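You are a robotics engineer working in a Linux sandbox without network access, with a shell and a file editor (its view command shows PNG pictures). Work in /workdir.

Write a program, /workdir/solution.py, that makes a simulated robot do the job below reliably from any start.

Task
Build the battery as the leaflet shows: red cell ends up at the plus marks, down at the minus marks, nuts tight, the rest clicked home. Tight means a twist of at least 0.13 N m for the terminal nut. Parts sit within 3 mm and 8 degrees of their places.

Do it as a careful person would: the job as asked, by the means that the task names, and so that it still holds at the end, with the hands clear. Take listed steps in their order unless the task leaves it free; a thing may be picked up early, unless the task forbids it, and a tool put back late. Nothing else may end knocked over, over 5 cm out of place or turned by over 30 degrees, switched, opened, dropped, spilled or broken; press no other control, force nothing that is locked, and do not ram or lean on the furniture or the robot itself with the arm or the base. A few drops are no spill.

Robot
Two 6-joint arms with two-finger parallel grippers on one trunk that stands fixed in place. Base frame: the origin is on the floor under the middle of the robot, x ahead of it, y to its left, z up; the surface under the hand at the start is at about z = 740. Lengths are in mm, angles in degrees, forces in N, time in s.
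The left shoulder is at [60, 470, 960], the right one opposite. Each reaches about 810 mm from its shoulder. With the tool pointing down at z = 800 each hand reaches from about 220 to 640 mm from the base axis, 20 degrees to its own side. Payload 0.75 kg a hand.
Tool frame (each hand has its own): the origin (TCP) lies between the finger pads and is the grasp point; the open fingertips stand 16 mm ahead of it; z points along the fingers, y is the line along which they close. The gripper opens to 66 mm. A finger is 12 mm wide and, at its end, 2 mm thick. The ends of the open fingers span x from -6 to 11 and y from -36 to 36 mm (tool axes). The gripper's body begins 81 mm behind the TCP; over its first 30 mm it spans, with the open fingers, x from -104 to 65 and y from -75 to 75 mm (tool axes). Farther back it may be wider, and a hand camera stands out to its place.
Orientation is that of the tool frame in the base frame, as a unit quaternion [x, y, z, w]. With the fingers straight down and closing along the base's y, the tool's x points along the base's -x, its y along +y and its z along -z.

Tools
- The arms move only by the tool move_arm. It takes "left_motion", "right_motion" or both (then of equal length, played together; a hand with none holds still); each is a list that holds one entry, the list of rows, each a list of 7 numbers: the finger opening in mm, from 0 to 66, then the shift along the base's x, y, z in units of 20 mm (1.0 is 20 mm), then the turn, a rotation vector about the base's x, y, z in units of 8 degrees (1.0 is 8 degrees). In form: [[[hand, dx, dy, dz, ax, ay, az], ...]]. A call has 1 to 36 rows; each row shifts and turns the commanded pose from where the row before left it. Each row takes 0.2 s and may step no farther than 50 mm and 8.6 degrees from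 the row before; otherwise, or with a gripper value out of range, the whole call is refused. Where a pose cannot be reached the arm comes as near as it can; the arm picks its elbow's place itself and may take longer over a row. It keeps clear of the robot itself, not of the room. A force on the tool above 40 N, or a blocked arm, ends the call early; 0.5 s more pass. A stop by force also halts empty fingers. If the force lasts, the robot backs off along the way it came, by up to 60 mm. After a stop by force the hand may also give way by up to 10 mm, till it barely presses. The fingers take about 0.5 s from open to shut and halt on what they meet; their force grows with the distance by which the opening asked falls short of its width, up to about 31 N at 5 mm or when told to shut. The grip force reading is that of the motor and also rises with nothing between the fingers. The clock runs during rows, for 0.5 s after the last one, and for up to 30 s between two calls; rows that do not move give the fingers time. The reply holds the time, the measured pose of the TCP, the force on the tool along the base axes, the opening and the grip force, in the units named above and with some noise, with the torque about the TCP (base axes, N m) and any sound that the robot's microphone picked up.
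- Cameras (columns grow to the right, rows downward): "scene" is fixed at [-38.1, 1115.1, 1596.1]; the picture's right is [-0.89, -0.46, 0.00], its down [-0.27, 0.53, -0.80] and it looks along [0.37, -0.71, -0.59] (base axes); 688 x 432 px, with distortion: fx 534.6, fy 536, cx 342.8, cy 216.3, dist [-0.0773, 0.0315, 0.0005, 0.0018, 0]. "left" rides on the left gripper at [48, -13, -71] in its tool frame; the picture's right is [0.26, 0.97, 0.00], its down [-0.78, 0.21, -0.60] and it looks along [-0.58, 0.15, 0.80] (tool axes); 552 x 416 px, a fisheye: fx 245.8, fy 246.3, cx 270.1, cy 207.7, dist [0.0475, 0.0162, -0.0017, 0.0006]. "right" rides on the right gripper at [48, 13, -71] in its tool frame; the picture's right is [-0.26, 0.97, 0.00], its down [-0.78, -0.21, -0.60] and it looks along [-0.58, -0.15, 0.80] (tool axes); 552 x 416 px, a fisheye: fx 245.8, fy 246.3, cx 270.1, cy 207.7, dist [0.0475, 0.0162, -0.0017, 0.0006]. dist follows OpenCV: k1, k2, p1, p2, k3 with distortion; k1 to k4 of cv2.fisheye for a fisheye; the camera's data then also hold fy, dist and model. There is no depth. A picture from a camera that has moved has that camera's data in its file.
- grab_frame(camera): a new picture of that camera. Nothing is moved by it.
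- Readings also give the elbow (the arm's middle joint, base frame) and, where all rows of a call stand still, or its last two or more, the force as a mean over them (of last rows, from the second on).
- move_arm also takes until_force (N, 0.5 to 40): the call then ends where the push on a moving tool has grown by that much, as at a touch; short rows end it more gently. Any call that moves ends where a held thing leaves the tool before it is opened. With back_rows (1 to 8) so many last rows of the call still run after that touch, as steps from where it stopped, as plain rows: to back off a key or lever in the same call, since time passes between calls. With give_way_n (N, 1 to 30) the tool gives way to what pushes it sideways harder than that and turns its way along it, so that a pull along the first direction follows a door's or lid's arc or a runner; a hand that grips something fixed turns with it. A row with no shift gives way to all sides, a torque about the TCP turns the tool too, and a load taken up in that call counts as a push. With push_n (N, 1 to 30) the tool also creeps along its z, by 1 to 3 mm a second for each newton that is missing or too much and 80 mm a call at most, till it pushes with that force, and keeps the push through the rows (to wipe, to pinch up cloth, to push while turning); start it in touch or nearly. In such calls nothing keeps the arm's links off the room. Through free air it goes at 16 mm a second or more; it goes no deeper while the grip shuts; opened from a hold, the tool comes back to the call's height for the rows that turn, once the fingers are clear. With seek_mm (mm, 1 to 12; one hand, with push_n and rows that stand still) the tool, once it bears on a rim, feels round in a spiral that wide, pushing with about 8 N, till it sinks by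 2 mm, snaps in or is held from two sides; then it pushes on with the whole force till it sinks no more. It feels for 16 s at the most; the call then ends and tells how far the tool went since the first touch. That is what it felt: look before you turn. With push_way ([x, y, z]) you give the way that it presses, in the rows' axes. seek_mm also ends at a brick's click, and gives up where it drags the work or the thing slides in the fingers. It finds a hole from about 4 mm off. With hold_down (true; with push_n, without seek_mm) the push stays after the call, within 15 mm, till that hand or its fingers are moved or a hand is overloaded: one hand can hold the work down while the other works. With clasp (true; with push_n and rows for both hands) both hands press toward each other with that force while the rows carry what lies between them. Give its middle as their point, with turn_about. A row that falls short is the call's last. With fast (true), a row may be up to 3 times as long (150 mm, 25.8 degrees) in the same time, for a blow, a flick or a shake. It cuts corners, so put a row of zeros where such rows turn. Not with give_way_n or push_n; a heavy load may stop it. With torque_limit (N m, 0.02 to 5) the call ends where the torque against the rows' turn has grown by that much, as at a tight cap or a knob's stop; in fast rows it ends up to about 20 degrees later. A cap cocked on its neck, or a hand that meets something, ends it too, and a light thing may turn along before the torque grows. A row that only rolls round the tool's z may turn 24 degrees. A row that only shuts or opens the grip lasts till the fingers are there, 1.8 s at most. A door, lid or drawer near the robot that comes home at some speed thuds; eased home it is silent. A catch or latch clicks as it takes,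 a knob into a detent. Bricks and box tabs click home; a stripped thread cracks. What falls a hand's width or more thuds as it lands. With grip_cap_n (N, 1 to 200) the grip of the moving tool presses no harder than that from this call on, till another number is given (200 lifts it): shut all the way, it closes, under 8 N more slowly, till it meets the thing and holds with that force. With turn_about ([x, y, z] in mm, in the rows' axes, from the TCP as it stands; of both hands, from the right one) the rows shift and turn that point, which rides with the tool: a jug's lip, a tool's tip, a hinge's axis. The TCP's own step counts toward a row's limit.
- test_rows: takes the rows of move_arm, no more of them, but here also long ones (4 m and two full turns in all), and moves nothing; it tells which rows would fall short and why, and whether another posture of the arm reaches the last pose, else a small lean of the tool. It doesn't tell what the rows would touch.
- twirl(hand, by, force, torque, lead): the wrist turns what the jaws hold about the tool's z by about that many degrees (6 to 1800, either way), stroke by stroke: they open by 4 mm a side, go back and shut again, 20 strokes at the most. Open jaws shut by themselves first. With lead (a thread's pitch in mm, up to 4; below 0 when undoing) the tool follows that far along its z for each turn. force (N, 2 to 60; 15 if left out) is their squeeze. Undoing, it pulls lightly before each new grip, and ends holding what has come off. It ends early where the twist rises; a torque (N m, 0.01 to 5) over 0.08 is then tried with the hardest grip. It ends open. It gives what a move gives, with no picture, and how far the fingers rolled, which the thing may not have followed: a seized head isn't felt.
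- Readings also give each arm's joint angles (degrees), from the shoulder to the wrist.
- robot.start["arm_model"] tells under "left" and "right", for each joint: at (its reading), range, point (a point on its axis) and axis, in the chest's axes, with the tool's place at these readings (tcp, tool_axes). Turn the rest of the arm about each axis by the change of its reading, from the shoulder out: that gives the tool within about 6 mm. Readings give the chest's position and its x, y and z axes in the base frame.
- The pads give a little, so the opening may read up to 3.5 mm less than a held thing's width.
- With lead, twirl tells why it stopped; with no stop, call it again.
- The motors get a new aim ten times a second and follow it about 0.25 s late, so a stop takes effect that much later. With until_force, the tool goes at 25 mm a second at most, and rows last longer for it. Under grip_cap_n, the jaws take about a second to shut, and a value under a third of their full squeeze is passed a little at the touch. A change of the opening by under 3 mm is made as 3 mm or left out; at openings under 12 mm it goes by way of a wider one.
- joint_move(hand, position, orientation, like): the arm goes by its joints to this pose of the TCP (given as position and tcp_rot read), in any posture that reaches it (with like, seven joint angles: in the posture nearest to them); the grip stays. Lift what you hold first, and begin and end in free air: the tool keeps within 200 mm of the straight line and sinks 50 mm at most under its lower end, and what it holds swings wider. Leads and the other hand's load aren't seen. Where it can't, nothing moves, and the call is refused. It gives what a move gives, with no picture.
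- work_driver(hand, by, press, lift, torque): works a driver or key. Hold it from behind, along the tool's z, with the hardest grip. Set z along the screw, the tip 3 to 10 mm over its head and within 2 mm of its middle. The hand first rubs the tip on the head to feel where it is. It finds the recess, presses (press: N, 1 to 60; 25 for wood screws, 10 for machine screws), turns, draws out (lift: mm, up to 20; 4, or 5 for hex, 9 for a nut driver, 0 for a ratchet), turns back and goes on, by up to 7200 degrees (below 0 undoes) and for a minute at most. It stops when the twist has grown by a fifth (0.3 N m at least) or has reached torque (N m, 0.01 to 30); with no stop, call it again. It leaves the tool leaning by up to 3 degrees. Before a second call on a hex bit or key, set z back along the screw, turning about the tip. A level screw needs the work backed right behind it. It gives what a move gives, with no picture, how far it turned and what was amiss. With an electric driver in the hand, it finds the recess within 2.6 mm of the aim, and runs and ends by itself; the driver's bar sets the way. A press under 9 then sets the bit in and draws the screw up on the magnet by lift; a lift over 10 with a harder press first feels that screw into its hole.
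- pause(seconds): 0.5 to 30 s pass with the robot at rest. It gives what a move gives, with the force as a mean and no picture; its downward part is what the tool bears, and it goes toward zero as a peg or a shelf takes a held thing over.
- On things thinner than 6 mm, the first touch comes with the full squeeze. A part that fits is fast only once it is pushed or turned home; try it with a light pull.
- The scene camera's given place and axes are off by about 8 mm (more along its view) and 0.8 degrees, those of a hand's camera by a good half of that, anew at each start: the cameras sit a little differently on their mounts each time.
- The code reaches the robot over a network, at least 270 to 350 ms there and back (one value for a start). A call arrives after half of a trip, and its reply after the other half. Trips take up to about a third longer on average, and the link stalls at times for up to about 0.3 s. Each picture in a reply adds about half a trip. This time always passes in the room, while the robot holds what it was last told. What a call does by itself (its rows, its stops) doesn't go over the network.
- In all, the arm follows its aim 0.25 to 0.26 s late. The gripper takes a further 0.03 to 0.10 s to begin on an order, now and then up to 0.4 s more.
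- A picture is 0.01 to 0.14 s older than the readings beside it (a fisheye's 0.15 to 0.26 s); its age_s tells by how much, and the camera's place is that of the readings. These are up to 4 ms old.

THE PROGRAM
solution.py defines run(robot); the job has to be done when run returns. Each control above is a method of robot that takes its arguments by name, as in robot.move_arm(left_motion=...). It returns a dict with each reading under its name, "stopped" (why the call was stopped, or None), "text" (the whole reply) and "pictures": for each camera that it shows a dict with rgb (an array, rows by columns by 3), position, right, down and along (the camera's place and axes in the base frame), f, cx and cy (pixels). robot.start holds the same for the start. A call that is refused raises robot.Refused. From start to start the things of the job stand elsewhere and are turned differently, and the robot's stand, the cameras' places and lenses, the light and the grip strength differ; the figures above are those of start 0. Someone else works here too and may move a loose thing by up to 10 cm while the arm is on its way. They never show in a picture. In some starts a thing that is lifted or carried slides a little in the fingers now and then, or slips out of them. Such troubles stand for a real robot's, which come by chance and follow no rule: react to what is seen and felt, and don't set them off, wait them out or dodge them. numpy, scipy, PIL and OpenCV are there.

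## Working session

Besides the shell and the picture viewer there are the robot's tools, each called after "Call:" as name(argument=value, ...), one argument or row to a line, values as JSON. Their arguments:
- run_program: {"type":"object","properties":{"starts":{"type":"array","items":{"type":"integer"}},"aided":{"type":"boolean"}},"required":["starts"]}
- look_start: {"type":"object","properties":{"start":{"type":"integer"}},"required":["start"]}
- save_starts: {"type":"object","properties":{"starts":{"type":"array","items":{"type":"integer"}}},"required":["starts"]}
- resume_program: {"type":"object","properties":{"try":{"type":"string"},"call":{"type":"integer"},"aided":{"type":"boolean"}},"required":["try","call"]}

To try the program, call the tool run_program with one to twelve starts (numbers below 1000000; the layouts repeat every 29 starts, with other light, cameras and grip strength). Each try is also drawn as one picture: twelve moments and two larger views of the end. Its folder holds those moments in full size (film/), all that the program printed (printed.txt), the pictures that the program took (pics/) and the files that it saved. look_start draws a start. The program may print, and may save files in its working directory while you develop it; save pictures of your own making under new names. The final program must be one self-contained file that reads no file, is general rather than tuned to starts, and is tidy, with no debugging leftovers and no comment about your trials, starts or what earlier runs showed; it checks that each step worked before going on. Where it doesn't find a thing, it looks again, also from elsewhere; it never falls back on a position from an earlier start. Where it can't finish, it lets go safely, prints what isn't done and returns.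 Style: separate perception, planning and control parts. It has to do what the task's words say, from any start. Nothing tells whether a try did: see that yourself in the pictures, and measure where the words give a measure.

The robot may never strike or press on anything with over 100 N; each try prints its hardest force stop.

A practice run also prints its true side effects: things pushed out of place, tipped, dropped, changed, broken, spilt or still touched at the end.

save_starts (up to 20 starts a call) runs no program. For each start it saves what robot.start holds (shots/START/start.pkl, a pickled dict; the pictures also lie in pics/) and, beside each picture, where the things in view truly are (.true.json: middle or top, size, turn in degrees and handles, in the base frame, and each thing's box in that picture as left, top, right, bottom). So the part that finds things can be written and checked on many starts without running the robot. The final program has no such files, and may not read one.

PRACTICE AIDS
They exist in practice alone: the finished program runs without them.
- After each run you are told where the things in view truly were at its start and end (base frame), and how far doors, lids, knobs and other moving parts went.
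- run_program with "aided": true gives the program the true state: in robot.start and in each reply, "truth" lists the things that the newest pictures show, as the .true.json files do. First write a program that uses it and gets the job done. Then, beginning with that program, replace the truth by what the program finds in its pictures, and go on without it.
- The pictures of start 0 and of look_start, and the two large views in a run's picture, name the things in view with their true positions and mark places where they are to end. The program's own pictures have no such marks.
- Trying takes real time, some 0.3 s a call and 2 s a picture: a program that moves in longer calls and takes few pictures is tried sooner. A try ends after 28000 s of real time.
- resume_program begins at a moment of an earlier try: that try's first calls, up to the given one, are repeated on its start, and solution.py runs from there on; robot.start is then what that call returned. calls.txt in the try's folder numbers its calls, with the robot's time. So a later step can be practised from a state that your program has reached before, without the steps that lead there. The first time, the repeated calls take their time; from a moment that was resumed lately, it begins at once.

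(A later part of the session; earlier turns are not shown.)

```bash
cd /workdir; cat src/55_layout.py src/30_parts.py; sed -n 325,376p runs/048_start100/log.txt; cat dev/tr.py
```

```text
# ======================================================================================
# PLANNING 2: where to build, and where to put a part down
# ======================================================================================

PLAN_STEP = 5.0
PLAN_ORIGIN = np.array([150.0, -600.0])
PLAN_SIZE = (100, 241)
MOVE_COST = 2.0
ROOM_TO_TAKE = {FUSE: 58, CAP: 28}

Site = collections.namedtuple("Site", "cost frame in_way")


class FloorPlan:
    """A map of the table with the distance from each place to what is not known to be free."""

    def __init__(self, room, ignore=(), avoid=()):
        cells = np.indices(PLAN_SIZE).reshape(2, -1).T * PLAN_STEP + PLAN_ORIGIN
        points = np.column_stack([cells, np.full(len(cells), TABLE + 3)])
        free = room.table.free(points) | (distance_to(room.own, points) < 12)
        for at, radius in ignore:
            free |= np.linalg.norm(cells - at[:2], axis=1) < radius
        free &= (distance_to(room.solids + list(avoid), points) > 0) & (cells[:, 0] > TABLE_X[0])
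        free = cv2.morphologyEx(free.reshape(PLAN_SIZE).astype(np.uint8), cv2.MORPH_CLOSE, np.ones((2, 2), np.uint8))
        self.cells = cells
        self.distances = cv2.distanceTransform(np.pad(free, 1), cv2.DIST_L2, 5)[1:-1, 1:-1] * PLAN_STEP

    def clearance(self, points):
        index = np.clip(np.round((points[..., :2] - PLAN_ORIGIN) / PLAN_STEP).astype(int), 0, np.array(PLAN_SIZE) - 1)
        return self.distances[index[..., 0], index[..., 1]]


def footprint(frame, margin):
    return Solid.box((-91 - margin, 91 + margin), (-27.5 - margin, 27.5 + margin), (-5, TALLEST)).moved(frame)


def reach_cost(frame, sides):
    """How hard the seats are to reach with the housing at a pose; sides tells which arm brings each kind."""
    leaning = FUSE_SEAT.pose @ tips_at(12 * EZ, turn(EY * 45) @ DOWN)
    cost = min(min(1.5 * strain(side, shifted(frame @ leaning, -12 * EX)) + 2 * (side != sides.get(FUSE, side))
                   for side in SIDES), 30)
    for seat in SEATS:
        at = carry(frame, seat.pose[:3, 3])
        distances = {side: norm((at - SHOULDER[side])[:2]) for side in SIDES}
        distance = max(distances.values()) if seat.kind not in sides else distances[sides[seat.kind]]
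        cost += 0.01 * max(distance - 500, 0) + 0.06 * max(distance - 555, 0)
        cost += 0.2 * max(TRUNK_FRONT + 62 - at[0], 0) + 0.008 * max(TRUNK_FRONT + 120 - at[0], 0)
    return cost


def building_sites(plan, loose, sides):
    """For each heading the best pose of the housing, with the loose parts that lie in the way; the best first."""
    best = []
    for yaw in range(-180, 180, 10):
        outline, sites = outline_of(HOUSING, flat_pose((0, 0, 0), yaw)), []
        for x, y in itertools.product(range(270, 400, 10), range(-80, 81, 10)):
            clearance = plan.clearance(outline + [x, y]).min()
            if clearance < 10:
                continue
            frame = flat_pose((x, y, TABLE), yaw)
            gaps = [np.linalg.norm(outline + [x, y] - at[:2], axis=1).min() - ROOM_TO_TAKE.get(kind, 0.7 * kind.radius)
                    for kind, at in loose]
            in_way = [part for part, room in zip(loose, gaps) if room < 25]
            cost = (reach_cost(frame, sides) + 0.06 * max(35 - clearance, 0) + 3 * len(in_way)
                    + 0.03 * sum(50 - room for room in gaps if 25 <= room < 50))
            sites.append(Site(cost, frame, in_way))
        best += [cheapest(sites)] if sites else []
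    return sorted(best, key=lambda site: site.cost)


def best_site(side, hold, sites, room):
    """The site that is best reached with this hold on the housing; from a poor one it is moved again."""
    options = []
    for site in sites:
        loss = min(site.cost - sites[0].cost, 3 * MOVE_COST + 3 * len(site.in_way))
        options.append(site._replace(cost=loss + best_stance(side, hold, [site.frame], room, (11,)).cost))
    return cheapest(options)


def resting(kind, hold):
    """How a part with this hold on it is best set on the table: flat if the hand can lean so far, else aslant."""
    options = []
    for (rest, cost), twin in itertools.product(kind.rests, kind.twins):
        fingers = (rest @ twin @ hold.tool)[:3, 2]
        for slant in range(0, 181, 3):
            frame = pose(rot=turn(unit(np.cross(fingers, -EZ)) * slant)) @ rest @ twin
            lowest = min(kind.bottom(frame), carry(frame @ hold.tool, hand_points(round(hold.width + 10)))[:, 2].min())
            frame = shifted(frame, -np.array([*carry(frame, kind.middle)[:2], lowest]))
            tool = frame @ hold.tool
            if tool[2, 2] < -0.68 and carry(tool, BODY_CORNERS)[:, 2].min() > 7.5:
                options.append((cost + 1.5 * slant + tool[2, 2] + 60 * max(abs(tool[2, 1]) - 0.1, 0), frame))
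                break
    return min(options, key=lambda option: option[0])[1]


def plan_put_down(side, kind, hold, room, plan, used, next_holds=()):
    """A stance for setting a held part on a free spot, not one of the used, where one of next_holds can take it."""
    def next_pick(frame, exact):
        if not next_holds:
            return 0
        frames = twins_at(kind, frame)[::1 + 2 * kind.is_round]
        if exact:
            own = Room(room.table, room.solids, placed(kind.solids, frame))
            return min([end.cost + best_stance(end.side, end.hold, frames, own, (14,)).cost for end in next_holds] + [40])
        tools = [(end, twin @ end.hold.tool) for end in next_holds for twin in frames]
        return min([end.cost + strain(end.side, tool) for end, tool in tools if from_above(tool)] + [40])

    sides = [side] + [end.side for end in next_holds[:1]]
    distances = np.max([np.linalg.norm(plan.cells - SHOULDER[who][:2], axis=1) for who in sides], 0)
    spare = plan.distances.ravel() - kind.radius
    costs = (0.01 * np.abs(distances - 420) + 0.03 * np.maximum(distances - 560, 0) + 0.1 * np.maximum(35 - spare, 0)
             + 0.1 * np.maximum(300 - plan.cells[:, 0], 0) + np.where(spare < 5, math.inf, 0))
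    for spot in used:
        costs += 8 * (np.linalg.norm(plan.cells - spot[:2], axis=1) < 40)
    rest, chances, best = resting(kind, hold), [], NO_STANCE
    while len(chances) < 24 * 18 and costs.min() < math.inf:
        spot = plan.cells[costs.argmin()]
        for frame in (flat_pose([*spot, TABLE], yaw) @ rest for yaw in range(0, 360, 20)):
            chances.append((costs.min() + strain(side, frame @ hold.tool) + next_pick(frame, False), costs.min(), frame))
        costs[np.linalg.norm(plan.cells - spot, axis=1) < 45] = math.inf
    for least, cost, frame in sorted(chances, key=lambda chance: chance[0])[:120]:
        if least < best.cost:
            stance = best_stance(side, hold, [frame], room, (10,))
            best = cheapest([best, stance._replace(cost=stance.cost + cost + next_pick(frame, True))])
    return best


# ======================================================================================
# PERCEPTION 3: the parts' shapes. A part's frame lies in the middle of its underside as
# it is fitted; the housing's x points to the socket
# ======================================================================================

DECK = 44.0
ROWS = (-74.75, -49.0, -20.3, 5.4)
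HOLES = [(x, y) for x in ROWS for y in (-12.85, 12.85)]
STUDS = (-61.85, -7.45)
STUD_TOP = 92.0
BLOCK_MIDDLE = sum(STUDS) / 2
FUSE_SLOT, BOARD_SLOT, SOCKET, SOCKET_TOP = 37.65, 58.45, 79.55, 55.2

HOUSING_SOLIDS = [Solid.box((-91, 91), (-27.5, 27.5), (0, DECK - 1)),
                  Solid.box((SOCKET - 4.4, SOCKET + 4.4), (-10, 10), (DECK, SOCKET_TOP)),
                  *(Solid.rod(x, 0, 4.5, (DECK, 63)) for x in STUDS),
                  *(Solid.rod(x, 0, 2.6, (63, STUD_TOP)) for x in STUDS)]
SPACER_LIPS = [Solid.box((end * 51.5, end * 53.5), (-25, 25), (7, 13)) for end in (-1, 1)]
DISC_SOLIDS = [Solid.rod(0, 0, 22.5, (0, 2)), Solid.rod(0, 0, 7.6, (2, 11))]
NUT_SOLIDS = [Solid.rod(0, 0, 9.5, (4, 14)), Solid.rod(0, 0, 6.5, (0, 4))]
FUSE_SOLIDS = [Solid.box((-4.5, 4.5), (-14.5, 14.5), (0, 21.3)), Solid.box((-0.5, 0.5), (-12.5, 12.5), (-12.6, 0))]


def housing_shape(eye):
    edges = frame_edges((-91, 91), (-27.5, 27.5), DECK, "any", 5)
    for x, y in HOLES:
        edges += ring_edges(np.array([x, y, DECK - 0.8]), 10.97, "hole", 20)
    edges += frame_edges((FUSE_SLOT - 1.6, FUSE_SLOT + 1.6), (-12.95, 12.95), DECK - 0.8, "hole", 2.5)
    edges += frame_edges((BOARD_SLOT - 4.3, BOARD_SLOT + 4.3), (-16.4, 16.4), DECK - 0.8, "hole", 2.5)
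    edges += box_edges(eye, (SOCKET - 4.4, SOCKET + 4.4), (-9.95, 9.95), (DECK, SOCKET_TOP), "amber", "bright")
    for x, y in itertools.product((-91, 91), (-27.5, 27.5)):
        edges += line_edges([x, y, 4], [x, y, DECK], [np.sign(x), np.sign(y), 0], "any", 5)
    return edges.unhidden(eye, HOUSING_SOLIDS)


def cell_shape(eye):
    steep = unit(eye - 35 * EZ)[2]
    red = "warm" if steep < -0.6 else "red"
    edges = rod_sides(eye, 0, 0, 10.5, (8, 56), "teal?" if abs(steep) > 0.7 else "teal", 3)
    edges += rod_sides(eye, 0, 0, 10.5, (59, 69.5), red) + rod_rim(eye, 69.4 * EZ, 10.5, 1, red, 20)
    edges += rod_rim(eye, 0.4 * EZ, 10.5, -1, "teal?" if steep < -0.3 else "teal", 18)
    band = ring_edges(58.3 * EZ, 10.5, red, 20)
    edges += Edges(band.points, band.along, -EZ, red)[(unit(eye - band.points) * band.across).sum(1) > 0.12]
    if unit(eye - 70 * EZ)[2] > 0.3:
        edges += ring_edges(70.2 * EZ, 4.1, "red", 12, inward=True)
    if unit(eye)[2] < -0.3:
        edges += ring_edges(0 * EZ, 9.0, "pale", 20)
    return edges


def spacer_shape(eye):
    edges = box_edges(eye, (-56, 56), (-27.5, 27.5), (0, 7), "yellow", spacing=4)
    for x, y in HOLES:
        edges += bore_edges(eye, x - BLOCK_MIDDLE, y, 11.1, (0, 7), "yellow", 14)
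    return edges.unhidden(eye, SPACER_LIPS, 0.6)


def disc_shape(eye):
    edges = rod_edges(eye, 22.5, (0, 2), "orange", 36) + rod_edges(eye, 7.6, (2, 11), "dark?", 20)
    return edges.unhidden(eye, DISC_SOLIDS)


def nut_shape(eye):
    edges = rod_edges(eye, 9.5, (4, 14), "yellow?", 24, "bright?")
    edges += rod_sides(eye, 0, 0, 6.5, (0, 4), "any") + rod_rim(eye, 0 * EZ, 6.5, -1, "any", 16, "any")
    for z, up, radius in ((14, 1, 2.55), (0, -1, 3.0)):
        if unit(eye - z * EZ)[2] * up > 0.3:
            edges += ring_edges(z * EZ, radius, "hole?", 10)
    return edges.unhidden(eye, NUT_SOLIDS)


def cover_shape(eye):
    return box_edges(eye, (-56, 56), (-27.5, 27.5), (0, 30), "blue", spacing=3)


def fuse_shape(eye):
    edges = box_edges(eye, (-4.5, 4.5), (-14.4, 14.4), (0, 21.3), "peach", spacing=1.5)
    for ys in ((-12.5, -4.5), (4.5, 12.5)):
        blade = box_edges(eye, (-0.5, 0.5), ys, (-12.6, 0), "steel?", spacing=1.5)
        edges += blade[blade.points[:, 2] < -1.5]
    return edges.unhidden(eye, FUSE_SOLIDS[:1])


def board_shape(eye):
    edges = box_edges(eye, (-3.75, 3.75), (-15.8, 15.8), (0.2, 41.9), "green?", spacing=1.5)
    if unit(eye - 42 * EZ)[2] > 0.3:
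        for y in (-10.5, -3.5, 3.5, 10.5):
            edges += frame_edges((-1.85, 1.85), (y - 1.85, y + 1.85), 42.15, "bright", 1.2)
    return edges


def loose_board_shape(eye):
    """A standing board has its foot in a holder."""
    edges = board_shape(eye)
    edges.kinds = np.where(edges.kinds == "green?", "green", edges.kinds)
    if unit(eye - 42 * EZ)[2] > 0.3:
        edges.kinds = np.where(edges.points[:, 2] > 36, edges.kinds, "any")
        return edges[edges.points[:, 2] > 20]
    return edges


def cap_shape(eye):
    return box_edges(eye, (-7.3, 7.3), (-12.8, 12.8), (0, 15.9), "red", spacing=1.5)


Mark = collections.namedtuple("Mark", "colour least most height")
Pinch = collections.namedtuple("Pinch", "point axis width leans cost")
STEEP, ANY_LEAN = range(-60, 61, 10), range(-180, 180, 15)
UPRIGHT, UPSIDE_DOWN, ON_FACE, ON_EDGE = np.eye(3), turn(EX * 180), turn(EY * 90), turn(EX * 90)


class Kind:
    """A kind of part.

    marks are its blobs as seen from afar (areas in mm2). rests are the ways in which it may be
    found, the usual one first, each with the cost of putting it down that way. A pinch is a place
    where the fingers can take it, the axis along which they close and the angles by which the hand
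    may lean about that axis.
    """

    def __init__(self, name, shape, solids, marks, rests, pinches, is_round=False, tilts=False, held_shape=None):
        self.name, self.shape, self.held_shape, self.solids, self.marks = name, shape, held_shape or shape, solids, marks
        self.pinches, self.is_round, self.tilts = pinches, is_round, tilts
        self.corners = np.vstack([solid.corners for solid in solids])
        self.middle = (self.corners.min(0) + self.corners.max(0)) / 2
        self.radius = np.linalg.norm(self.corners - self.middle, axis=1).max()
        self.is_long = self.radius > 50
        self.twins = [flat_pose((0, 0, 0), yaw) for yaw in range(0, 360, 15 if is_round else 180)]
        self.rests = [(pose([*(-rot @ self.middle)[:2], -(self.corners @ rot[2]).min()], rot), cost)
                      for rot, cost in rests]

    def bottom(self, frame):
        return carry(frame, self.corners)[:, 2].min()


def pinches_along(xs, z, leans):
    return [Pinch((x, 0, z), EY, 55, leans, abs(x) * 0.04) for x in xs]


HOUSING = Kind("housing", housing_shape, HOUSING_SOLIDS, [Mark("slate", 3000, 22000, 30)], [(UPRIGHT, 0)],
               pinches_along((0, 20), 24, STEEP)
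               + [Pinch(bearing(way + 90) * 5 + [STUDS[1], 0, 54], bearing(way), 9, (30, 42, 54), 2) for way in range(0, 360, 15)])
HOUSING.twins = HOUSING.twins[:1]
CELL = Kind("cell", cell_shape, [Solid.rod(0, 0, 10.5, (0, 70))],
            [Mark("red", 200, 700, 70), Mark("teal", 600, 1700, 12)], [(UPRIGHT, 0), (UPSIDE_DOWN, 0), (ON_FACE, 20)],
            [Pinch((0, 0, 61), EY, 21, range(-90, 91, 15), 0), Pinch((0, 0, 9), EY, 21, range(90, 271, 15), 0)],
            is_round=True)
SPACER = Kind("spacer", spacer_shape, [Solid.box((-56, 56), (-27.5, 27.5), (0, 7)), *SPACER_LIPS],
              [Mark("yellow", 1500, 7000, 12)], [(UPRIGHT, 0)], pinches_along((-40, -20, 0, 20, 40), 5, STEEP), tilts=True)
DISC = Kind("disc", disc_shape, DISC_SOLIDS, [Mark("orange", 750, 2000, 4)], [(UPRIGHT, 0)],
            [Pinch((0, 0, 8), EY, 15, STEEP, 0)], is_round=True, tilts=True)
NUT = Kind("nut", nut_shape, NUT_SOLIDS, [Mark("yellow", 170, 560, 12)], [(UPRIGHT, 0), (UPSIDE_DOWN, 6), (ON_FACE, 6)],
           [Pinch((0, 0, 9), EY, 19, ANY_LEAN, 0)], is_round=True)
COVER = Kind("cover", cover_shape, [Solid.box((-56, 56), (-27.5, 27.5), (0, 30))], [Mark("blue", 3500, 11000, 24)],
             [(UPRIGHT, 0)], pinches_along((-40, -20, 0, 20, 40), 16, STEEP))
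FUSE = Kind("fuse", fuse_shape, FUSE_SOLIDS, [Mark("orange", 330, 900, 6)], [(ON_FACE, 0), (UPRIGHT, math.inf)],
            [Pinch((0, 0, 13), EY, 29, [*range(-135, 136, 15), -50, -40, 40, 50], 0)])
BOARD = Kind("board", loose_board_shape, [Solid.box((-3.9, 3.9), (-16, 16), (0, 42))], [Mark("green", 120, 1400, 32)],
             [(UPRIGHT, 20), (ON_FACE, 0)], [Pinch((0, 0, 35), EX, 7.8, STEEP, 0), Pinch((0, 0, 33), EY, 32, ANY_LEAN, 1)],
             held_shape=board_shape)
CAP = Kind("cap", cap_shape, [Solid.box((-7.5, 7.5), (-13, 13), (0, 16))], [Mark("red", 200, 800, 11)], [(UPRIGHT, 0)],
           [Pinch((0, 0, 10), EY, 26, STEEP, 0), Pinch((0, 0, 10), EX, 15, STEEP, 0.5)])
LOOSE_KINDS = (CELL, SPACER, DISC, NUT, COVER, FUSE, BOARD, CAP)


class Seat:
    """A part's place in the housing.

    The part first meets the rest when it is travel above that place, and it is safely in below caught.
    It is let go release above it, by a hand that leans most_lean at the most. Some parts have to be
    pushed until they click.
    """

    def __init__(self, name, kind, at, travel, caught, rot=UPRIGHT, release=0, most_lean=46, clicks=False):
        self.name, self.kind, self.pose = name, kind, pose(at, rot)
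        self.travel, self.caught, self.release = travel, caught, release
        self.most_lean, self.clicks = most_lean, clicks


FUSE_SEAT = Seat("fuse", FUSE, (FUSE_SLOT, 0, DECK), 12.6, 8.5, most_lean=56, clicks=True)
SEATS = [
    *(Seat("plus cell", CELL, (x, y, 4), DECK - 4, 25, release=14) for x, y in HOLES if x in ROWS[0::2]),
    *(Seat("minus cell", CELL, (x, y, 74), DECK - 4, 25, UPSIDE_DOWN, 14) for x, y in HOLES if x in ROWS[1::2]),
    Seat("spacer", SPACER, (BLOCK_MIDDLE, 0, 64), STUD_TOP - 64, 16),
    *(Seat("disc", DISC, (x, 0, 74), STUD_TOP - 74, 11) for x in STUDS),
    *(Seat("nut", NUT, (x, 0, 85), STUD_TOP - 85, 7.8, most_lean=4) for x in STUDS),
    Seat("cover", COVER, (BLOCK_MIDDLE, 0, 72), 7, 6, clicks=True),
    FUSE_SEAT,
    Seat("board", BOARD, (BOARD_SLOT, 0, 26), DECK - 26, 11.5, clicks=True),
    Seat("cap", CAP, (SOCKET, 0, DECK), SOCKET_TOP - DECK, 7, clicks=True),
]


  #499 seated spacer s137 sup 0.99 96 [273.9 4.4 812.3] err [1.9 0.4 2.3] tilt 0/0 yaw 0.7 [-0.8 -0.1 2.0 0.0 0.6 -0.2]
  #502 housing left 0.80 212 [0.5 -0.6 1.2 -0.4 -0.2 0.0] H [279.9 -30.6 -80.1] off [0.9 -0.1 0.3 -1.2 -0.1 -0.4]
  #502 seated spacer s138 sup 1.00 73 [273.6 3.5 812.8] err [1.6 -0.5 2.8] tilt 1/0 yaw 0.8 [-0.1 -0.2 1.3 0.0 -0.3 -0.2]
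== checkpoint 502 spacer t=985 real 1034
  #505 look disc s139 sup 1.00 58 [598.3 53.8 745.0] err [1.3 1.8 -1.0] tilt 1/0 
  #507 again disc s140 sup 0.93 52 [598.4 53.7 743.5] err [1.4 1.7 -2.5] tilt 2/0 
  #507 pick 5.9 left 29 [0.4 -0.4 -0.9]
** #508 moved copper contact disc [631.  -7. 746.] 107.0 0
  #509 hover disc s141 sup 0.00 0 [598.4 53.7 745.5] err [-32.6 60.7 -0.5] tilt 2/0 
Once more: the disc is no longer where it was.
!! #509 Trouble the disc is no longer where it was | complete:229 fit:243 bring:208 fetch:198 <genexpr>:198 pick:170 take:217 come_over:204
  #539 housing right 0.87 363 [-0.2 1.0 0.5 0.4 -0.6 0.1] H [280.0 -30.4 -80.0] off [0.3 -0.3 -0.0 0.5 -1.1 -1.4]
  #541 housing right 0.92 395 [0.7 -0.1 0.4 0.2 -0.7 -0.5] H [279.9 -30.5 -80.1] off [0.3 -0.3 -0.0 0.5 -1.1 -1.5]
  #543 look disc s156 sup 1.00 58 [632.0 -2.8 747.9] err [1.0 4.2 1.9] tilt 1/0 
  #546 again disc s157 sup 1.00 58 [633.4 -1.6 746.9] err [2.4 5.4 0.9] tilt 0/0 
  #546 pick inf None None 
  #546 push inf None
  #548 look disc s158 sup 0.30 17 [383.7 -208.9 740.3] err [-302.3 54.1 -5.7] tilt 29/0 
  #550 look disc s159 sup 1.00 58 [689.6 -259.1 748.0] err [3.6 3.9 2.0] tilt 1/0 
  #552 again disc s160 sup 1.00 58 [688.1 -258.3 746.7] err [2.1 4.7 0.7] tilt 0/0 
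  #552 pick 4.8 right 29 [0.5 0.1 -0.9]
  #554 hover disc s161 sup 0.96 55 [688.8 -259.1 748.9] err [2.8 3.9 2.9] tilt 1/0 
  #557 grip 14.6 15 [0.7 -0.6 1.7 -0.1 0.1 -0.0]
  #559 held disc s162 sup 1.00 31 [686.9 -259.6 855.2] err [1.9 4.4 2.2] tilt 2/1 [0.0 0.1 -0.6 -0.1 1.2 0.0]
  #562 held disc s163 sup 0.97 30 [269.5 32.3 863.4] err [0.5 0.3 0.4] tilt 0/2 [-0.2 0.0 0.0 -0.0 0.3 -0.0]
  #562 housing right 0.78 237 [0.1 1.2 -0.2 0.7 -0.1 -0.1] H [280.0 -30.5 -80.1] off [0.3 -0.3 0.0 0.5 -1.2 -1.4]
  #564 held disc s164 sup 0.90 28 [270.1 31.4 850.3] err [1.1 -0.6 0.3] tilt 1/2 [-0.0 0.0 0.0 0.1 -0.2 0.0]
  #564 aim housing s164 sup 0.71 188 [280.4 -30.7 786.0] err [2.4 0.3 0.0] tilt 1/0 yaw -0.2 [0.2 0.1 0.3 0.2 0.1 -0.0]
  #564 place [-1.1 1.3 30.7]
  #566 held disc s165 sup 1.00 30 [268.9 30.7 842.8] err [0.9 -0.3 1.8] tilt 1/2 [-0.3 -0.1 0.2 -0.5 2.4 0.0]
  #566 aim housing s165 sup 0.73 194 [281.1 -30.7 786.0] err [3.1 0.3 -0.0] tilt 1/0 yaw -0.3 [0.1 0.8 -0.1 0.1 -0.1 -0.0]
  #566 place [-0.6 -1.0 23.4]
  #568 held disc s166 sup 0.97 29 [269.7 29.5 839.5] err [0.7 -0.5 0.5] tilt 1/4 [-0.2 -0.0 0.0 0.2 0.2 0.0]
  #568 aim housing s166 sup 0.71 180 [281.2 -30.6 785.8] err [3.2 0.4 -0.2] tilt 1/0 yaw -0.2 [-0.1 0.2 -0.1 0.2 0.0 0.1]
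  #568 place [0.7 -0.1 20.2]
  #569 lower 13.2 [-0.9 -0.2 17.7] F [-2.3 -3.6 8.0]
  #570 lower 14.7 [0.7 -1.2 11.7] F [-0.6 -0.8 1.6]
  #571 lower 4.7 [-0.1 -0.5 4.3] F [-1.4 0.2 2.8]
  #572 lower -1.5 [-1.0 -0.1 2.1] F [-3.2 -6.8 5.4]
  #573 lower -0.9 [-0.9 0.0 1.1] F [-3.1 -3.6 5.7]
  #577 housing right 0.73 156 [-0.6 1.6 -0.7 0.7 0.1 -0.2] H [280.5 -29.9 -80.4] off [0.3 -0.3 0.0 0.5 -1.2 -1.4]
  #577 seated disc s167 sup 0.95 41 [270.2 31.4 819.3] err [1.2 0.4 0.3] tilt 1/0 [-0.4 0.0 0.4 -1.2 -0.2 0.0]
== checkpoint 577 disc t=1141 real 1191
  #580 look disc s168 sup 1.00 58 [632.3 -2.7 747.8] err [1.3 4.3 1.8] tilt 1/0 
  #584 again disc s169 sup 1.00 58 [633.8 -2.3 747.3] err [2.8 4.7 1.3] tilt 0/0 
  #584 pick inf None None 
  #584 push inf None
  #586 askew disc s170 sup 0.47 15 [273.7 10.6 841.9] err [4.7 -20.4 22.9] tilt 97/0 [-35.0 5.3 28.6 94.4 -40.0 55.7]
  #588 askew disc s171 sup 0.44 15 [258.6 5.5 830.7] err [-10.4 -25.5 11.7] tilt 126/0 [-33.1 -11.7 19.9 128.6 -33.2 43.5]
  #590 askew disc s172 sup 0.43 13 [263.3 9.6 836.0] err [-5.7 -21.4 17.0] tilt 83/0 [-39.3 -12.8 21.2 28.5 85.5 72.5]
Once more: no disc was found.
!! #590 Trouble no disc was found | complete:229 fit:243 bring:208 fetch:201
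"""development logging around the real program"""
from lib import *
import lib, copyreg, os, traceback
def extra(o):
    return [l for l in o['text'].split('\n') if not l.startswith(('left_','right_','chest','t:','left joints','right joints'))]
class Spy:
    def __init__(s,robot,n=0):
        s.r=robot; s.start=robot.start; s.Refused=robot.Refused; s.n=n; s.truth=robot.start.get('truth'); s.t=0; s.clicks=0
    def watch(s,truth):
        last=s.__dict__.setdefault('last',{}); job=G.get('job')
        if not job: return
        tips=[a.tool[:3,3] for a in job.arms.values()]
        for t in truth:
            c=np.array(t['centre']); old=last.setdefault(t['name'],[])
            if s.n>1 and old and min(norm(c-o) for o in old)>6 and min(norm(c-p) for p in tips)>90 and norm((c-job.scene.housing[:3,3])[:2])>(0 if 'hous' in t['name'] else 90) and s.__dict__.get('seen_'+t['name'],0)>=(8 if t['name']=='battery cell' else 2 if ('nut' in t['name'] or 'disc' in t['name']) else 1):
                print('** #%d moved'%s.n,t['name'],c,t['yaw'],t['tilt'])
            if not old or min(norm(c-o) for o in old)>6: old.append(c); s.__dict__['seen_'+t['name']]=len(old)
    def __getattr__(s,name):
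        if name.startswith('__'): raise AttributeError(name)
        f=getattr(s.r,name)
        def g(**k):
            o=f(**k); s.n+=1
            if o.get('truth'): s.truth=o['truth']; s.watch(o['truth'])
            if name=='grab_frame': s.last_pic=o['pictures']
            else:
                s.t=o.get('t',s.t); s.clicks+='snap' in o['text'] or 'click' in o['text']
                if extra(o) or o['stopped']: print('   #%d'%s.n,name,o.get('t'),[e[:110] for e in extra(o)] or o['stopped'])
            return o
        return g
G=dict(spy=None,shots=[])
NAMES=dict(housing='battery housing',cell='battery cell',spacer='cell spacer',disc='copper contact disc',nut='terminal nut',cover='battery cover',board='balance board',fuse='blade fuse',cap='socket cap')
def fmt(a):
    if isinstance(a,np.ndarray): return '['+' '.join('%.1f'%x for x in a.ravel())+']'
    if isinstance(a,(float,np.floating)): return '%.1f'%a
    return str(a)
def trace(*a): print('  #%d'%G['spy'].n,*map(fmt,a))
def true_of(kind,frame):
    T=[t for t in G['spy'].truth or [] if NAMES[kind.name] in t['name']]
    if not T: return ''
    m=carry(frame,kind.middle); t=min(T,key=lambda t:norm(m-t['centre']))
    return 'err '+fmt(m-t['centre'])+' tilt %.0f/%s'%(angle_between(frame[:3,2],EZ),t['tilt'])+('' if kind.is_round else ' yaw %.1f'%wrap(heading(frame[:3,0])-t['yaw'],180))
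def trace_fit(tag,kind,fit,view,arm=None,more=''):
    F=fit.pose if arm is None else arm.tool@fit.pose
    trace(tag,kind.name,'s%d'%(len(G['shots'])-1),'sup %.2f'%fit.support,fit.found,carry(F,kind.middle),true_of(kind,F),more)
    G['shots'][-1].setdefault('fits',[]).append((tag,kind.name,F,fit.support))
lib.trace=trace; lib.trace_fit=trace_fit
_look=Arm.look
def look(arm,*a,**k):
    v=_look(arm,*a,**k); r=G['spy']; p=dict(r.last_pic[arm.side]); p['rgb']=cv2.imencode('.jpg',p['rgb'],[1,97,cv2.IMWRITE_JPEG_SAMPLING_FACTOR,cv2.IMWRITE_JPEG_SAMPLING_FACTOR_444])[1]
    G['shots'].append(dict(tag='',side=arm.side,pic=p,tool=arm.tool,mount=arm.mount,mat=arm.mat,width=arm.width,motors=arm.motors,truth=r.truth,n=r.n,
        load=arm.load and (arm.load.kind.name,arm.load.pose),fitted=[SEATS.index(s) for s in G['job'].scene.fitted],H=G['job'].scene.housing)); return v
Arm.look=look
KINDS={k.name:k for k in (HOUSING,)+LOOSE_KINDS}
def _kind(n): return KINDS[n]
def _seat(i): return SEATS[i]
def _none(): return None
copyreg.pickle(Kind,lambda k:(_kind,(k.name,))); copyreg.pickle(Seat,lambda s:(_seat,(SEATS.index(s),))); copyreg.pickle(Spy,lambda s:(_none,()))
def checkpoint(tag=''):
    job=G['job']; rig=job.hands.rig; reply=rig.reply; rig.reply={'text':''}
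    import gzip
    with gzip.open('state_%d.pkl.gz'%G['spy'].n,'wb',1) as f: pickle.dump(job,f)
    rig.reply=reply; print('== checkpoint',G['spy'].n,tag,'t=%.0f'%G['spy'].t,'real %.0f'%(time.time()-G['t0']))
lib.checkpoint=checkpoint
def trace_trouble(t):
    tb=traceback.extract_tb(t.__traceback__); print('!! #%d'%G['spy'].n,type(t).__name__,t,'|',' '.join('%s:%d'%(f.name,f.lineno) for f in tb[1:]))
lib.trace_trouble=trace_trouble
def whole(robot,run=None,n=0):
    job=begin(robot,run,n)
    try:
        try:
            if run is None: job.build()
            else:
                if not job.scene.fitted: job.insist(job.place_housing); checkpoint('placed')
                for seat in SEATS[len(job.scene.fitted):]:
                    job.build_in(seat); checkpoint(seat.name)
        except Trouble as t: print('!! giving up',t)
        job.stand_back(); print('RESULT',len(job.scene.fitted),'clicks',G['spy'].clicks,'cpu %.0f'%time.process_time())
    except Exception: traceback.print_exc(file=sys.stdout); print('RESULT crash')
    finally: finish()
def load_state(run,n):
    import gzip
    job=pickle.load(gzip.open(_g.glob(f'/workdir/runs/{run}*/state_{n}.pkl.gz')[0]))
    job.__dict__.setdefault('used_spots',[]); job.hands.__dict__.setdefault('bumped',False); return job
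import glob as _g
def begin(robot,run=None,n=0):
    sys.stdout=open('log.txt','w',buffering=1); G['spy']=spy=Spy(robot,n); G['t0']=time.time()
    if run is None: job=Job(spy)
    else:
        job=load_state(run,n); job.hands.rig.robot=spy
    G['job']=job; return job
def finish():
    pickle.dump(G.get('moves'),open('moves.pkl','wb')); pickle.dump(G['shots'],open('shots.pkl','wb')); print('calls',G['spy'].n,'t',G['spy'].t,'real %.0f'%(time.time()-G['t0']))
def state(*names):
    G['spy'].grab_frame(camera='scene')
    for t in G['spy'].truth:
        if any(n in t['name'] for n in names): print('   truth',t['name'],t['centre'],t['yaw'],t['tilt'],t['foot_top_z'])
def overlay(run,pick,cols=4,scale=2.5,size=90):
    S=shots(run,pick); ims=[]
    for i,s in zip(pick,S):
        v=s['view']; sets=[]; c=v.size/2; sc=Scene(); sc.fitted=[SEATS[k] for k in s['fitted']]
        for tag,name,F,sup in s.get('fits',[]):
            k=KINDS[name]; shape=sc.assembly_shape if name=='housing' else k.shape
            others=placed(KINDS[s['load'][0]].solids,s['tool']@s['load'][1]) if s['load'] and name=='housing' else ()
            e=visible_edges(v,shape,F,others); sets.append((v.project(carry(F,e.points)),(255,0,255) if name!='housing' else (0,0,255)))
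            if name!='housing' or len(sets)==1: c=v.project(carry(F,k.middle))
        c=np.clip(c,size,np.maximum(v.size-size,size))
        ims.append(label(draw(v,sets,scale,(c[0]-size,c[1]-size,c[0]+size,c[1]+size)),'%d %s'%(i,[(f[0],f[1],round(f[3],2)) for f in s.get('fits',[])])))
    sheet(ims,cols)
_follow=Arm.follow
def follow(arm,path,free=True,*a,**k):
    q0=arm.joints; m0=arm.motors; c0=joints_for(arm.side,arm.aim,m0); d=_follow(arm,path,free,*a,**k)
    G.setdefault('moves',[]).append(dict(side=arm.side,free=free,done=d,n=G['spy'].n,before=m0,c0=c0,path=np.array(path[-6:])-arm.offsets,cmd=joints_for(arm.side,arm.aim,arm.motors),after=arm.motors,bias=arm.bias,strain=arm.strain,load=arm.load and arm.load.kind.name,F=arm.force))
    if G.get('verbose'):
        T=forward(arm.side,path[-1]); s,w=gap(T,arm.tool)
        trace('     mv',arm.side[0],'free' if free else 'cont',len(path),'by',gap(forward(arm.side,q0),T)[0],'res',s,w,'dq',(arm.joints-path[-1])*10,'F',arm.force,'span %.0f'%norm(wrist_of(arm.side,T)))
    return d
Arm.follow=follow
def askew(robot,run,n,call):
    """go on from a later call than the checkpoint, with the part set in"""
    job=begin(robot,run,n); G['spy'].n=call
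    try:
        for a in job.arms.values():
            a.read(robot.start); a.lose_aim(); a.parked=False; a.load=None; a.opening=min(a.width+1,66)
        job.set_in,job.tight,job.hands.rig.clicked=True,False,False
        seat=SEATS[len(job.scene.fitted)]
        job.insist(job.complete,seat); job.scene.fitted.append(seat); checkpoint(seat.name)
        job.stand_back(); print('RESULT',len(job.scene.fitted),'clicks',G['spy'].clicks)
    except Exception: traceback.print_exc(file=sys.stdout); print('RESULT crash')
    finally: finish()
def sabotage():
    """each kind of seat is taken back once"""
    done=set(); dh=Job.drive_home; pu=Fitting.push
    def drive_home(job,seat,h):
        if seat.name not in done and seat.kind is not NUT: done.add(seat.name); return False
        return dh(job,seat,h)
    def push(f):
        if f.seat.name in done: pu(f)
    Job.drive_home=drive_home; Fitting.push=push
```

```bash
cd /workdir; awk '/checkpoint .* fuse/{f=1} f' runs/048_start99/log.txt | cut -c1-200
```

```text
== checkpoint 1093 fuse t=2310 real 2366
  #1097 look board s261 sup 0.99 79 [525.4 -189.9 762.8] err [2.4 0.1 0.8] tilt 1/0 yaw -0.1 
  #1099 again board s262 sup 0.90 73 [525.7 -189.2 762.5] err [2.7 0.8 0.5] tilt 1/0 yaw 0.1 
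  #1099 pick 13.2 right 46 [0.1 0.7 -0.7]
  #1102 hover board s263 sup 0.96 81 [526.2 -189.8 764.3] err [3.2 0.2 2.3] tilt 1/0 yaw -0.1 
  #1108 grip 30.8 32 [0.9 0.9 0.8 -0.2 0.1 -0.2]
** #1109 moved balance board [ 524. -190.  878.] -100.0 0
  #1110 held board s264 sup 0.99 93 [526.6 -189.3 879.5] err [2.6 -0.3 1.5] tilt 1/0 yaw 0.2 [0.2 -0.1 0.2 -0.3 -0.1 0.0]
  #1110 ways inf inf 10.0
  #1110 aside 45.6 [0.1 -1.0 -0.1 418.3 -0.7 -0.2 0.7 -19.2 -0.7 0.0 -0.7 757.4 0.0 0.0 0.0 1.0]
** #1111 moved balance board [412.   2. 768.] 168.0 90
  #1112 held board s265 sup 1.00 94 [415.5 1.7 769.1] err [3.5 -0.3 1.1] tilt 90/90 yaw 46.6 [-0.0 0.0 0.0 0.1 0.0 -0.0]
  #1114 down [1.3 2.4 2.6] [-6.7 -5.2 8.7]
  #1119 look board s266 sup 0.77 75 [416.9 3.6 747.9] err [2.9 0.6 3.9] tilt 90/90 yaw -77.0 
  #1121 again board s267 sup 0.81 79 [415.4 3.5 745.2] err [1.4 0.5 1.2] tilt 90/90 yaw -73.2 
  #1121 pick 22.4 right 46 [-0.0 0.3 -1.0]
  #1123 hover board s268 sup 0.86 72 [416.4 2.5 746.0] err [2.4 -0.5 2.0] tilt 90/90 yaw -22.8 
  #1126 grip 31.0 32 [-1.7 -1.5 -1.7 0.4 -0.4 -0.4]
** #1127 moved balance board [416.   3. 856.] 108.0 87
  #1128 held board s269 sup 1.00 102 [418.2 2.9 858.0] err [2.2 -0.1 1.0] tilt 87/87 yaw 1.8 [2.2 -0.1 -0.7 -0.1 -2.6 -0.0]
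  #1128 ways inf inf 20.0
  #1128 aside 44.0 [-0.5 -0.9 0.2 388.9 -0.8 0.5 0.3 -45.5 -0.3 -0.0 -1.0 760.4 0.0 0.0 0.0 1.0]
** #1130 moved balance board [393. -34. 765.] -137.0 91
  #1131 held board s270 sup 1.00 103 [396.2 -34.3 766.1] err [4.2 0.7 3.1] tilt 91/90 yaw 15.8 [0.2 0.1 -0.2 0.0 0.0 -0.0]
  #1133 down [0.3 1.1 1.1] [-6.0 -9.7 8.8]
  #1138 look board s271 sup 0.81 79 [395.3 -31.2 746.5] err [2.3 1.8 2.5] tilt 91/90 yaw -14.5 
  #1140 again board s272 sup 0.82 80 [395.6 -32.4 745.8] err [2.6 0.6 1.8] tilt 90/90 yaw -64.6 
  #1140 pick 8.8 left 46 [-0.3 -0.6 -0.7]
  #1143 hover board s273 sup 0.00 0 [395.6 -33.9 745.8] err [2.6 -0.9 1.8] tilt 90/90 yaw -64.6 
Once more: the board is no longer where it was.
!! #1143 Trouble the board is no longer where it was | complete:229 fit:243 bring:208 fetch:198 <genexpr>:198 pick:170 take:217 come_over:204
  #1173 housing left 0.85 249 [1.1 0.6 0.8 -0.1 -0.5 0.4] H [299.6 35.8 58.8] off [1.0 -0.8 0.7 -2.3 -0.7 -0.7]
  #1175 housing left 0.84 195 [-0.3 -0.1 0.2 -0.1 -0.6 -0.8] H [299.5 35.6 58.6] off [1.0 -0.7 0.6 -2.3 -0.7 -0.7]
  #1178 look board s288 sup 0.80 78 [394.8 -32.6 746.2] err [1.8 0.4 2.2] tilt 90/90 yaw -7.2 
  #1180 again board s289 sup 0.83 80 [395.7 -30.8 745.4] err [2.7 2.2 1.4] tilt 90/90 yaw -36.4 
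  #1180 pick 31.3 right 46 [-0.0 -0.0 -1.0]
  #1182 hover board s290 sup 0.66 61 [395.4 -31.4 745.4] err [2.4 1.6 1.4] tilt 90/90 yaw 84.4 
  #1185 grip 30.8 32 [-0.4 -0.4 -0.9 0.2 -0.1 -0.0]
** #1186 moved balance board [393. -32. 858.] -21.0 90
  #1187 held board s291 sup 0.98 98 [395.3 -32.9 859.6] err [2.3 0.1 0.6] tilt 89/90 yaw 55.8 [-0.2 0.0 0.8 0.1 -0.3 -0.1]
  #1187 ways inf inf 30.0
  #1187 aside 44.4 [-0.5 -0.9 0.0 366.4 -0.9 0.5 0.0 -76.2 -0.0 -0.0 -1.0 756.5 0.0 0.0 0.0 1.0]
** #1188 moved balance board [367. -70. 762.] -65.0 90
  #1189 held board s292 sup 0.95 95 [369.5 -70.9 762.6] err [2.5 -0.9 1.6] tilt 90/90 yaw -47.4 [0.1 -0.0 -0.0 -0.0 0.1 0.0]
  #1191 down [0.5 0.3 1.1] [-2.8 -1.5 7.7]
  #1196 look board s293 sup 0.80 78 [370.1 -69.4 745.8] err [2.1 -0.4 1.8] tilt 90/90 yaw -54.4 
  #1198 again board s294 sup 0.81 79 [370.6 -69.2 745.3] err [2.6 -0.2 1.3] tilt 90/90 yaw 48.4 
  #1198 pick 9.4 left 46 [-0.4 -0.6 -0.7]
  #1201 hover board s295 sup 0.00 0 [370.6 -69.2 745.3] err [2.6 -0.2 1.3] tilt 90/90 yaw 48.4 
Once more: the board is no longer where it was.
!! #1201 Trouble the board is no longer where it was | complete:229 fit:243 bring:208 fetch:198 <genexpr>:198 pick:170 take:217 come_over:204
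  #1231 housing left 0.86 254 [0.5 0.1 1.4 -0.2 -0.3 0.5] H [299.4 35.7 58.6] off [1.0 -0.7 0.6 -2.3 -0.7 -0.7]
  #1233 housing left 0.77 195 [0.0 -0.3 0.4 -0.2 -0.7 -0.5] H [299.4 35.6 58.5] off [1.0 -0.7 0.6 -2.3 -0.7 -0.7]
  #1236 look board s310 sup 0.81 79 [370.0 -69.6 746.0] err [2.0 -0.6 2.0] tilt 90/90 yaw 87.4 
  #1238 again board s311 sup 0.82 79 [370.5 -68.8 745.4] err [2.5 0.2 1.4] tilt 90/90 yaw 27.4 
  #1238 pick 41.0 right 46 [0.0 -0.0 -1.0]
  #1240 hover board s312 sup 0.71 66 [370.6 -69.1 745.5] err [2.6 -0.1 1.5] tilt 90/90 yaw 21.2 
  #1245 grip 30.8 32 [-0.2 -0.2 -1.0 -0.0 -0.3 0.4]
** #1246 moved balance board [368. -67. 861.] -96.0 90
  #1247 held board s313 sup 0.93 94 [370.4 -68.1 861.9] err [2.4 -1.1 0.9] tilt 90/90 yaw -70.9 [0.2 -0.2 0.2 -0.4 -0.5 -0.0]
  #1247 ways inf inf 40.0
  #1247 aside 45.0 [-0.5 -0.9 0.0 346.0 -0.9 0.5 0.0 -111.9 -0.0 -0.0 -1.0 756.9 0.0 0.0 0.0 1.0]
** #1248 moved balance board [ 347. -105.  763.] -136.0 90
  #1249 held board s314 sup 0.89 90 [349.0 -106.1 764.0] err [2.0 -1.1 1.0] tilt 90/90 yaw -1.3 [0.0 -0.1 0.0 -0.1 0.2 -0.0]
  #1251 down [1.5 1.4 1.4] [-0.7 -2.7 8.6]
  #1256 look board s315 sup 0.80 78 [350.8 -102.9 746.0] err [1.8 -0.9 2.0] tilt 90/90 yaw -37.7 
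  #1258 again board s316 sup 1.00 96 [350.8 -101.1 744.2] err [1.8 0.9 0.2] tilt 88/90 yaw -60.4 
  #1258 pick 10.6 left 46 [-0.4 -0.6 -0.7]
  #1261 hover board s317 sup 0.00 0 [352.3 -104.1 744.2] err [3.3 -2.1 0.2] tilt 88/90 yaw -60.4 
Once more: the board is no longer where it was.
!! #1261 Trouble the board is no longer where it was | complete:229 fit:243 bring:208 fetch:198 <genexpr>:198 pick:170 take:217 come_over:204
  #1292 housing left 0.83 242 [0.7 0.8 0.8 0.2 -0.5 0.6] H [299.4 35.8 58.6] off [1.0 -0.7 0.6 -2.3 -0.7 -0.7]
  #1294 housing left 0.77 198 [0.3 -0.3 0.2 -0.1 -0.7 -0.5] H [299.4 35.7 58.5] off [1.0 -0.7 0.6 -2.3 -0.7 -0.7]
  #1297 look board s332 sup 0.82 80 [351.1 -102.8 745.5] err [2.1 -0.8 1.5] tilt 91/90 yaw 60.0 
  #1299 again board s333 sup 0.82 79 [352.0 -100.9 744.6] err [3.0 1.1 0.6] tilt 90/90 yaw 50.6 
  #1299 pick 13.3 left 46 [-0.4 -0.6 -0.7]
  #1302 hover board s334 sup 0.54 47 [353.1 -102.3 745.6] err [4.1 -0.3 1.6] tilt 90/90 yaw 82.7 
  #1308 grip 30.8 32 [-2.6 1.3 -0.4 -0.2 -0.1 0.3]
** #1309 moved balance board [ 351. -104.  864.] 155.0 90
  #1310 held board s335 sup 0.51 50 [354.1 -105.2 865.0] err [2.1 -0.2 1.0] tilt 90/90 yaw 14.0 [0.5 0.2 -1.0 0.2 -0.5 -0.3]
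  #1312 held board s336 sup 0.47 47 [330.1 24.8 879.8] err [2.1 -0.2 2.8] tilt 1/179 yaw 0.4 [0.4 0.0 0.5 0.2 -1.2 -0.4]
  #1312 housing left 0.75 200 [-1.0 0.2 1.3 0.2 -0.2 -0.2] H [299.5 35.6 58.5] off [1.0 -0.7 0.6 -2.3 -0.7 -0.7]
  #1314 held board s337 sup 0.49 49 [331.9 83.4 817.6] err [1.9 0.4 1.6] tilt 0/179 yaw 0.7 [0.1 0.1 -0.6 0.2 -0.1 0.0]
  #1314 aim housing s337 sup 0.85 137 [299.1 35.8 786.9] err [2.1 -0.2 0.9] tilt 1/0 yaw 0.3 [1.1 0.2 -0.3 -0.3 -0.3 -0.1]
  #1314 place [-0.5 -2.8 29.8]
  #1318 held board s338 sup 0.53 53 [328.1 84.7 809.6] err [2.1 -0.3 0.6] tilt 1/180 yaw 1.1 [0.5 0.3 -0.7 0.5 -0.5 0.1]
  #1318 aim housing s338 sup 0.77 119 [300.1 35.4 787.0] err [3.1 -0.6 1.0] tilt 1/0 yaw 0.6 [0.3 -0.9 0.1 0.1 -0.2 0.3]
  #1318 place [-1.3 1.9 21.6]
  #1320 held board s339 sup 0.50 50 [330.5 86.0 809.9] err [2.5 -0.0 0.9] tilt 3/180 yaw 0.3 [-1.6 0.2 -0.5 0.3 2.4 -0.1]
  #1320 aim housing s339 sup 0.83 118 [299.8 35.1 787.2] err [2.8 -0.9 1.2] tilt 1/0 yaw 0.6 [-0.4 0.0 0.1 -0.1 -0.0 -0.0]
  #1320 place [0.6 0.4 21.5]
Once more: the board has swung in the fingers.
!! #1320 Trouble the board has swung in the fingers | complete:229 fit:245 insert:135 aim:80 measure:74
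  #1323 held board s340 sup 0.53 53 [330.5 87.3 876.6] err [1.5 -0.7 0.6] tilt 1/179 yaw 0.5 [0.4 0.5 -0.6 0.7 -0.4 0.3]
  #1325 held board s341 sup 0.52 53 [331.3 25.8 879.6] err [2.3 -0.2 2.6] tilt 1/179 yaw 0.4 [0.5 0.2 -0.0 0.3 -1.0 -0.3]
  #1325 housing left 0.77 204 [-0.4 -0.6 1.2 0.1 -0.1 -0.1] H [299.6 35.4 58.5] off [1.0 -0.7 0.6 -2.3 -0.7 -0.7]
  #1327 held board s342 sup 0.53 54 [331.1 83.3 814.9] err [2.1 -0.7 0.9] tilt 0/179 yaw 0.6 [0.4 0.0 -0.6 0.0 -0.5 -0.1]
  #1327 aim housing s342 sup 0.77 119 [299.8 35.4 787.2] err [2.8 -0.6 1.2] tilt 0/0 yaw 0.3 [0.7 0.3 0.1 -0.2 -0.3 -0.1]
  #1327 place [-0.8 -1.4 26.9]
  #1331 held board s343 sup 0.53 54 [329.6 85.8 809.9] err [2.6 -0.2 0.9] tilt 0/179 yaw 0.5 [0.5 0.3 -0.5 0.4 -0.5 0.0]
  #1331 aim housing s343 sup 0.82 117 [300.1 35.3 787.0] err [3.1 -0.7 1.0] tilt 0/0 yaw 0.7 [0.1 -0.3 -0.2 0.1 -0.0 0.4]
  #1331 place [0.4 1.3 21.9]
  #1334 held board s344 sup 0.52 52 [329.9 84.5 809.5] err [1.9 -0.5 0.5] tilt 0/180 yaw 0.7 [0.5 0.3 -0.6 0.4 -0.6 -0.0]
  #1334 aim housing s344 sup 0.78 121 [299.9 35.3 786.9] err [2.9 -0.7 0.9] tilt 1/0 yaw 0.6 [-0.1 0.1 -0.1 -0.0 -0.1 -0.1]
  #1334 place [-0.3 0.2 21.6]
Once more: the board has swung in the fingers.
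!! #1334 Trouble the board has swung in the fingers | complete:229 fit:245 insert:135 aim:80 measure:74
  #1337 held board s345 sup 0.53 53 [329.8 84.7 878.3] err [1.8 -0.3 1.3] tilt 1/180 yaw 0.4 [0.7 0.4 -0.6 0.5 -0.9 -0.0]
  #1339 held board s346 sup 0.49 49 [331.1 24.0 882.5] err [2.1 -0.0 2.5] tilt 1/179 yaw 0.3 [0.4 0.0 0.6 0.2 -1.3 -0.3]
  #1339 housing left 0.77 203 [-0.2 -0.2 0.9 -0.3 -0.3 -0.0] H [299.6 35.4 58.5] off [1.0 -0.7 0.6 -2.3 -0.7 -0.7]
  #1341 held board s347 sup 0.50 51 [329.6 84.8 813.6] err [2.6 -0.2 0.6] tilt 1/180 yaw 0.5 [0.4 0.3 -0.6 0.5 -0.5 0.1]
  #1341 aim housing s347 sup 0.78 120 [299.3 35.6 786.7] err [2.3 -0.4 0.7] tilt 1/0 yaw 0.4 [0.7 0.3 -0.1 -0.1 -0.3 -0.1]
  #1341 place [-0.2 0.0 25.8]
  #1342 lower 18.8 [0.3 -0.4 18.3] F [1.5 -0.4 1.7]
  #1343 lower 11.3 [-0.0 -0.8 11.9] F [-2.5 3.3 4.2]
  #1344 lower 4.9 [-0.2 -0.9 4.9] F [-2.5 3.7 2.2]
  #1345 lower -1.5 [-0.3 -0.9 0.2] F [-3.2 2.8 4.9]
  #1346 push 9 [-0.4 -1.3 0.1] [-2.4 5.8 15.6]
  #1347 push 15 [-0.5 -1.6 -0.0] [-4.5 7.0 22.3]
  #1348 push 20 [-0.3 -2.1 -0.1] [-4.5 8.1 28.6]
  #1349 push 25 [-0.5 -2.4 -1.3] [-6.7 9.3 31.9]
  #1350 push 30 [-0.4 -3.0 -6.4] [-4.7 6.7 33.2]
  #1354 housing left 0.90 195 [-0.6 -1.9 -0.3 -0.9 -0.0 -0.1] H [300.0 34.5 58.2] off [0.9 -0.7 0.6 -2.3 -0.7 -0.7]
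  #1354 seated board s348 sup 0.54 45 [331.3 84.2 787.1] err [2.3 1.2 0.1] tilt 1/180 yaw 0.2 [0.1 -0.1 0.4 0.7 0.8 -0.2]
  #1356 housing left 0.84 173 [0.6 -1.5 0.2 -0.4 -0.9 0.3] H [300.6 34.3 58.2] off [1.0 -0.7 0.6 -2.3 -0.7 -0.7]
  #1360 press 15 [-0.7 1.4 -0.3] [-0.4 0.3 19.0]
  #1361 press 20 [-0.6 1.4 -0.3] [-0.8 0.9 23.8]
  #1362 press 25 [-0.5 1.6 -0.4] [-0.3 0.8 27.1]
  #1363 press 30 [-0.5 1.5 -0.4] [1.3 -1.8 32.8]
  #1364 press 35 [-0.4 1.6 -0.4] [-0.8 0.7 36.7]
  #1369 askew board s350 sup 0.53 51 [328.3 83.9 795.6] err [-0.7 -0.1 8.6] tilt 9/180 yaw -1.0 [-3.4 -0.1 8.9 -7.4 4.8 -0.9]
  #1371 again board s351 sup 0.40 33 [332.5 79.6 788.8] err [3.5 -4.4 1.8] tilt 13/180 yaw -1.0 [-4.8 -7.7 2.4 -12.1 4.5 -0.8]
  #1371 askew board s351 sup 0.57 46 [332.3 80.2 795.0] err [3.3 -3.8 8.0] tilt 3/180 yaw -0.4 [-1.7 -2.6 8.0 0.6 -2.9 -0.6]
  #1373 again board s352 sup 0.18 15 [330.5 78.7 798.6] err [1.5 -5.3 11.6] tilt 3/180 yaw -0.9 [-4.0 -2.4 11.7 -0.7 -2.8 -1.1]
  #1373 askew board s352 sup 0.61 51 [331.2 83.1 787.9] err [2.2 -0.9 0.9] tilt 8/180 yaw 2.8 [-3.3 -2.0 1.1 -4.4 6.9 2.9]
Once more: the board did not go home.
!! #1373 Trouble the board did not go home | complete:239
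  #1375 housing left 0.95 222 [-0.1 -1.0 0.7 -0.6 0.1 -0.2] H [300.6 34.3 58.1] off [1.0 -0.7 0.6 -2.3 -0.7 -0.7]
  #1375 seated board s353 sup 0.62 52 [331.8 83.9 787.0] err [2.8 -0.1 -0.0] tilt 1/180 yaw 0.2 [-0.1 0.1 -0.6 -0.4 0.5 0.2]
  #1377 housing left 0.81 169 [0.8 -1.8 0.3 -1.2 -0.9 0.6] H [300.9 34.2 58.2] off [1.0 -0.7 0.6 -2.3 -0.7 -0.7]
  #1384 press 15 [1.4 -0.7 0.5] [-2.3 3.7 16.9]
  #1385 press 20 [1.5 -0.7 0.4] [-1.6 2.4 20.8]
  #1386 press 25 [1.7 -0.5 0.2] [-1.6 2.8 23.8]
  #1387 press 30 [1.8 -0.6 0.2] [-1.0 1.9 30.7]
  #1388 press 35 [1.9 -0.6 0.1] [-0.6 1.3 33.4]
  #1393 askew board s355 sup 0.53 51 [328.9 83.4 796.8] err [-0.1 -0.6 9.8] tilt 11/180 yaw -1.4 [-3.8 -1.2 10.1 -9.2 5.1 -1.2]
  #1395 again board s356 sup 0.35 29 [332.4 77.6 789.2] err [3.4 -6.4 2.2] tilt 17/180 yaw -1.8 [-7.6 -9.3 3.1 -15.0 7.2 -1.0]
  #1395 askew board s356 sup 0.54 43 [330.7 84.6 791.9] err [1.7 0.6 4.9] tilt 14/180 yaw 0.5 [3.5 5.2 5.5 10.9 -9.5 1.2]
  #1397 again board s357 sup 0.45 38 [331.8 84.9 786.9] err [2.8 0.9 -0.1] tilt 7/180 yaw -0.3 [3.0 2.2 0.1 4.8 -5.6 -0.3]
  #1397 askew board s357 sup 0.63 55 [331.8 81.0 785.3] err [2.8 -3.0 -1.7] tilt 4/180 yaw 1.5 [-3.4 -2.4 -1.7 -2.2 2.9 1.3]
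Once more: the board did not go home.
!! #1397 Trouble the board did not go home | complete:239
!! giving up a step failed again and again
RESULT 15 clicks 2 cpu 142
calls 1398 t 3042.5 real 2790
```

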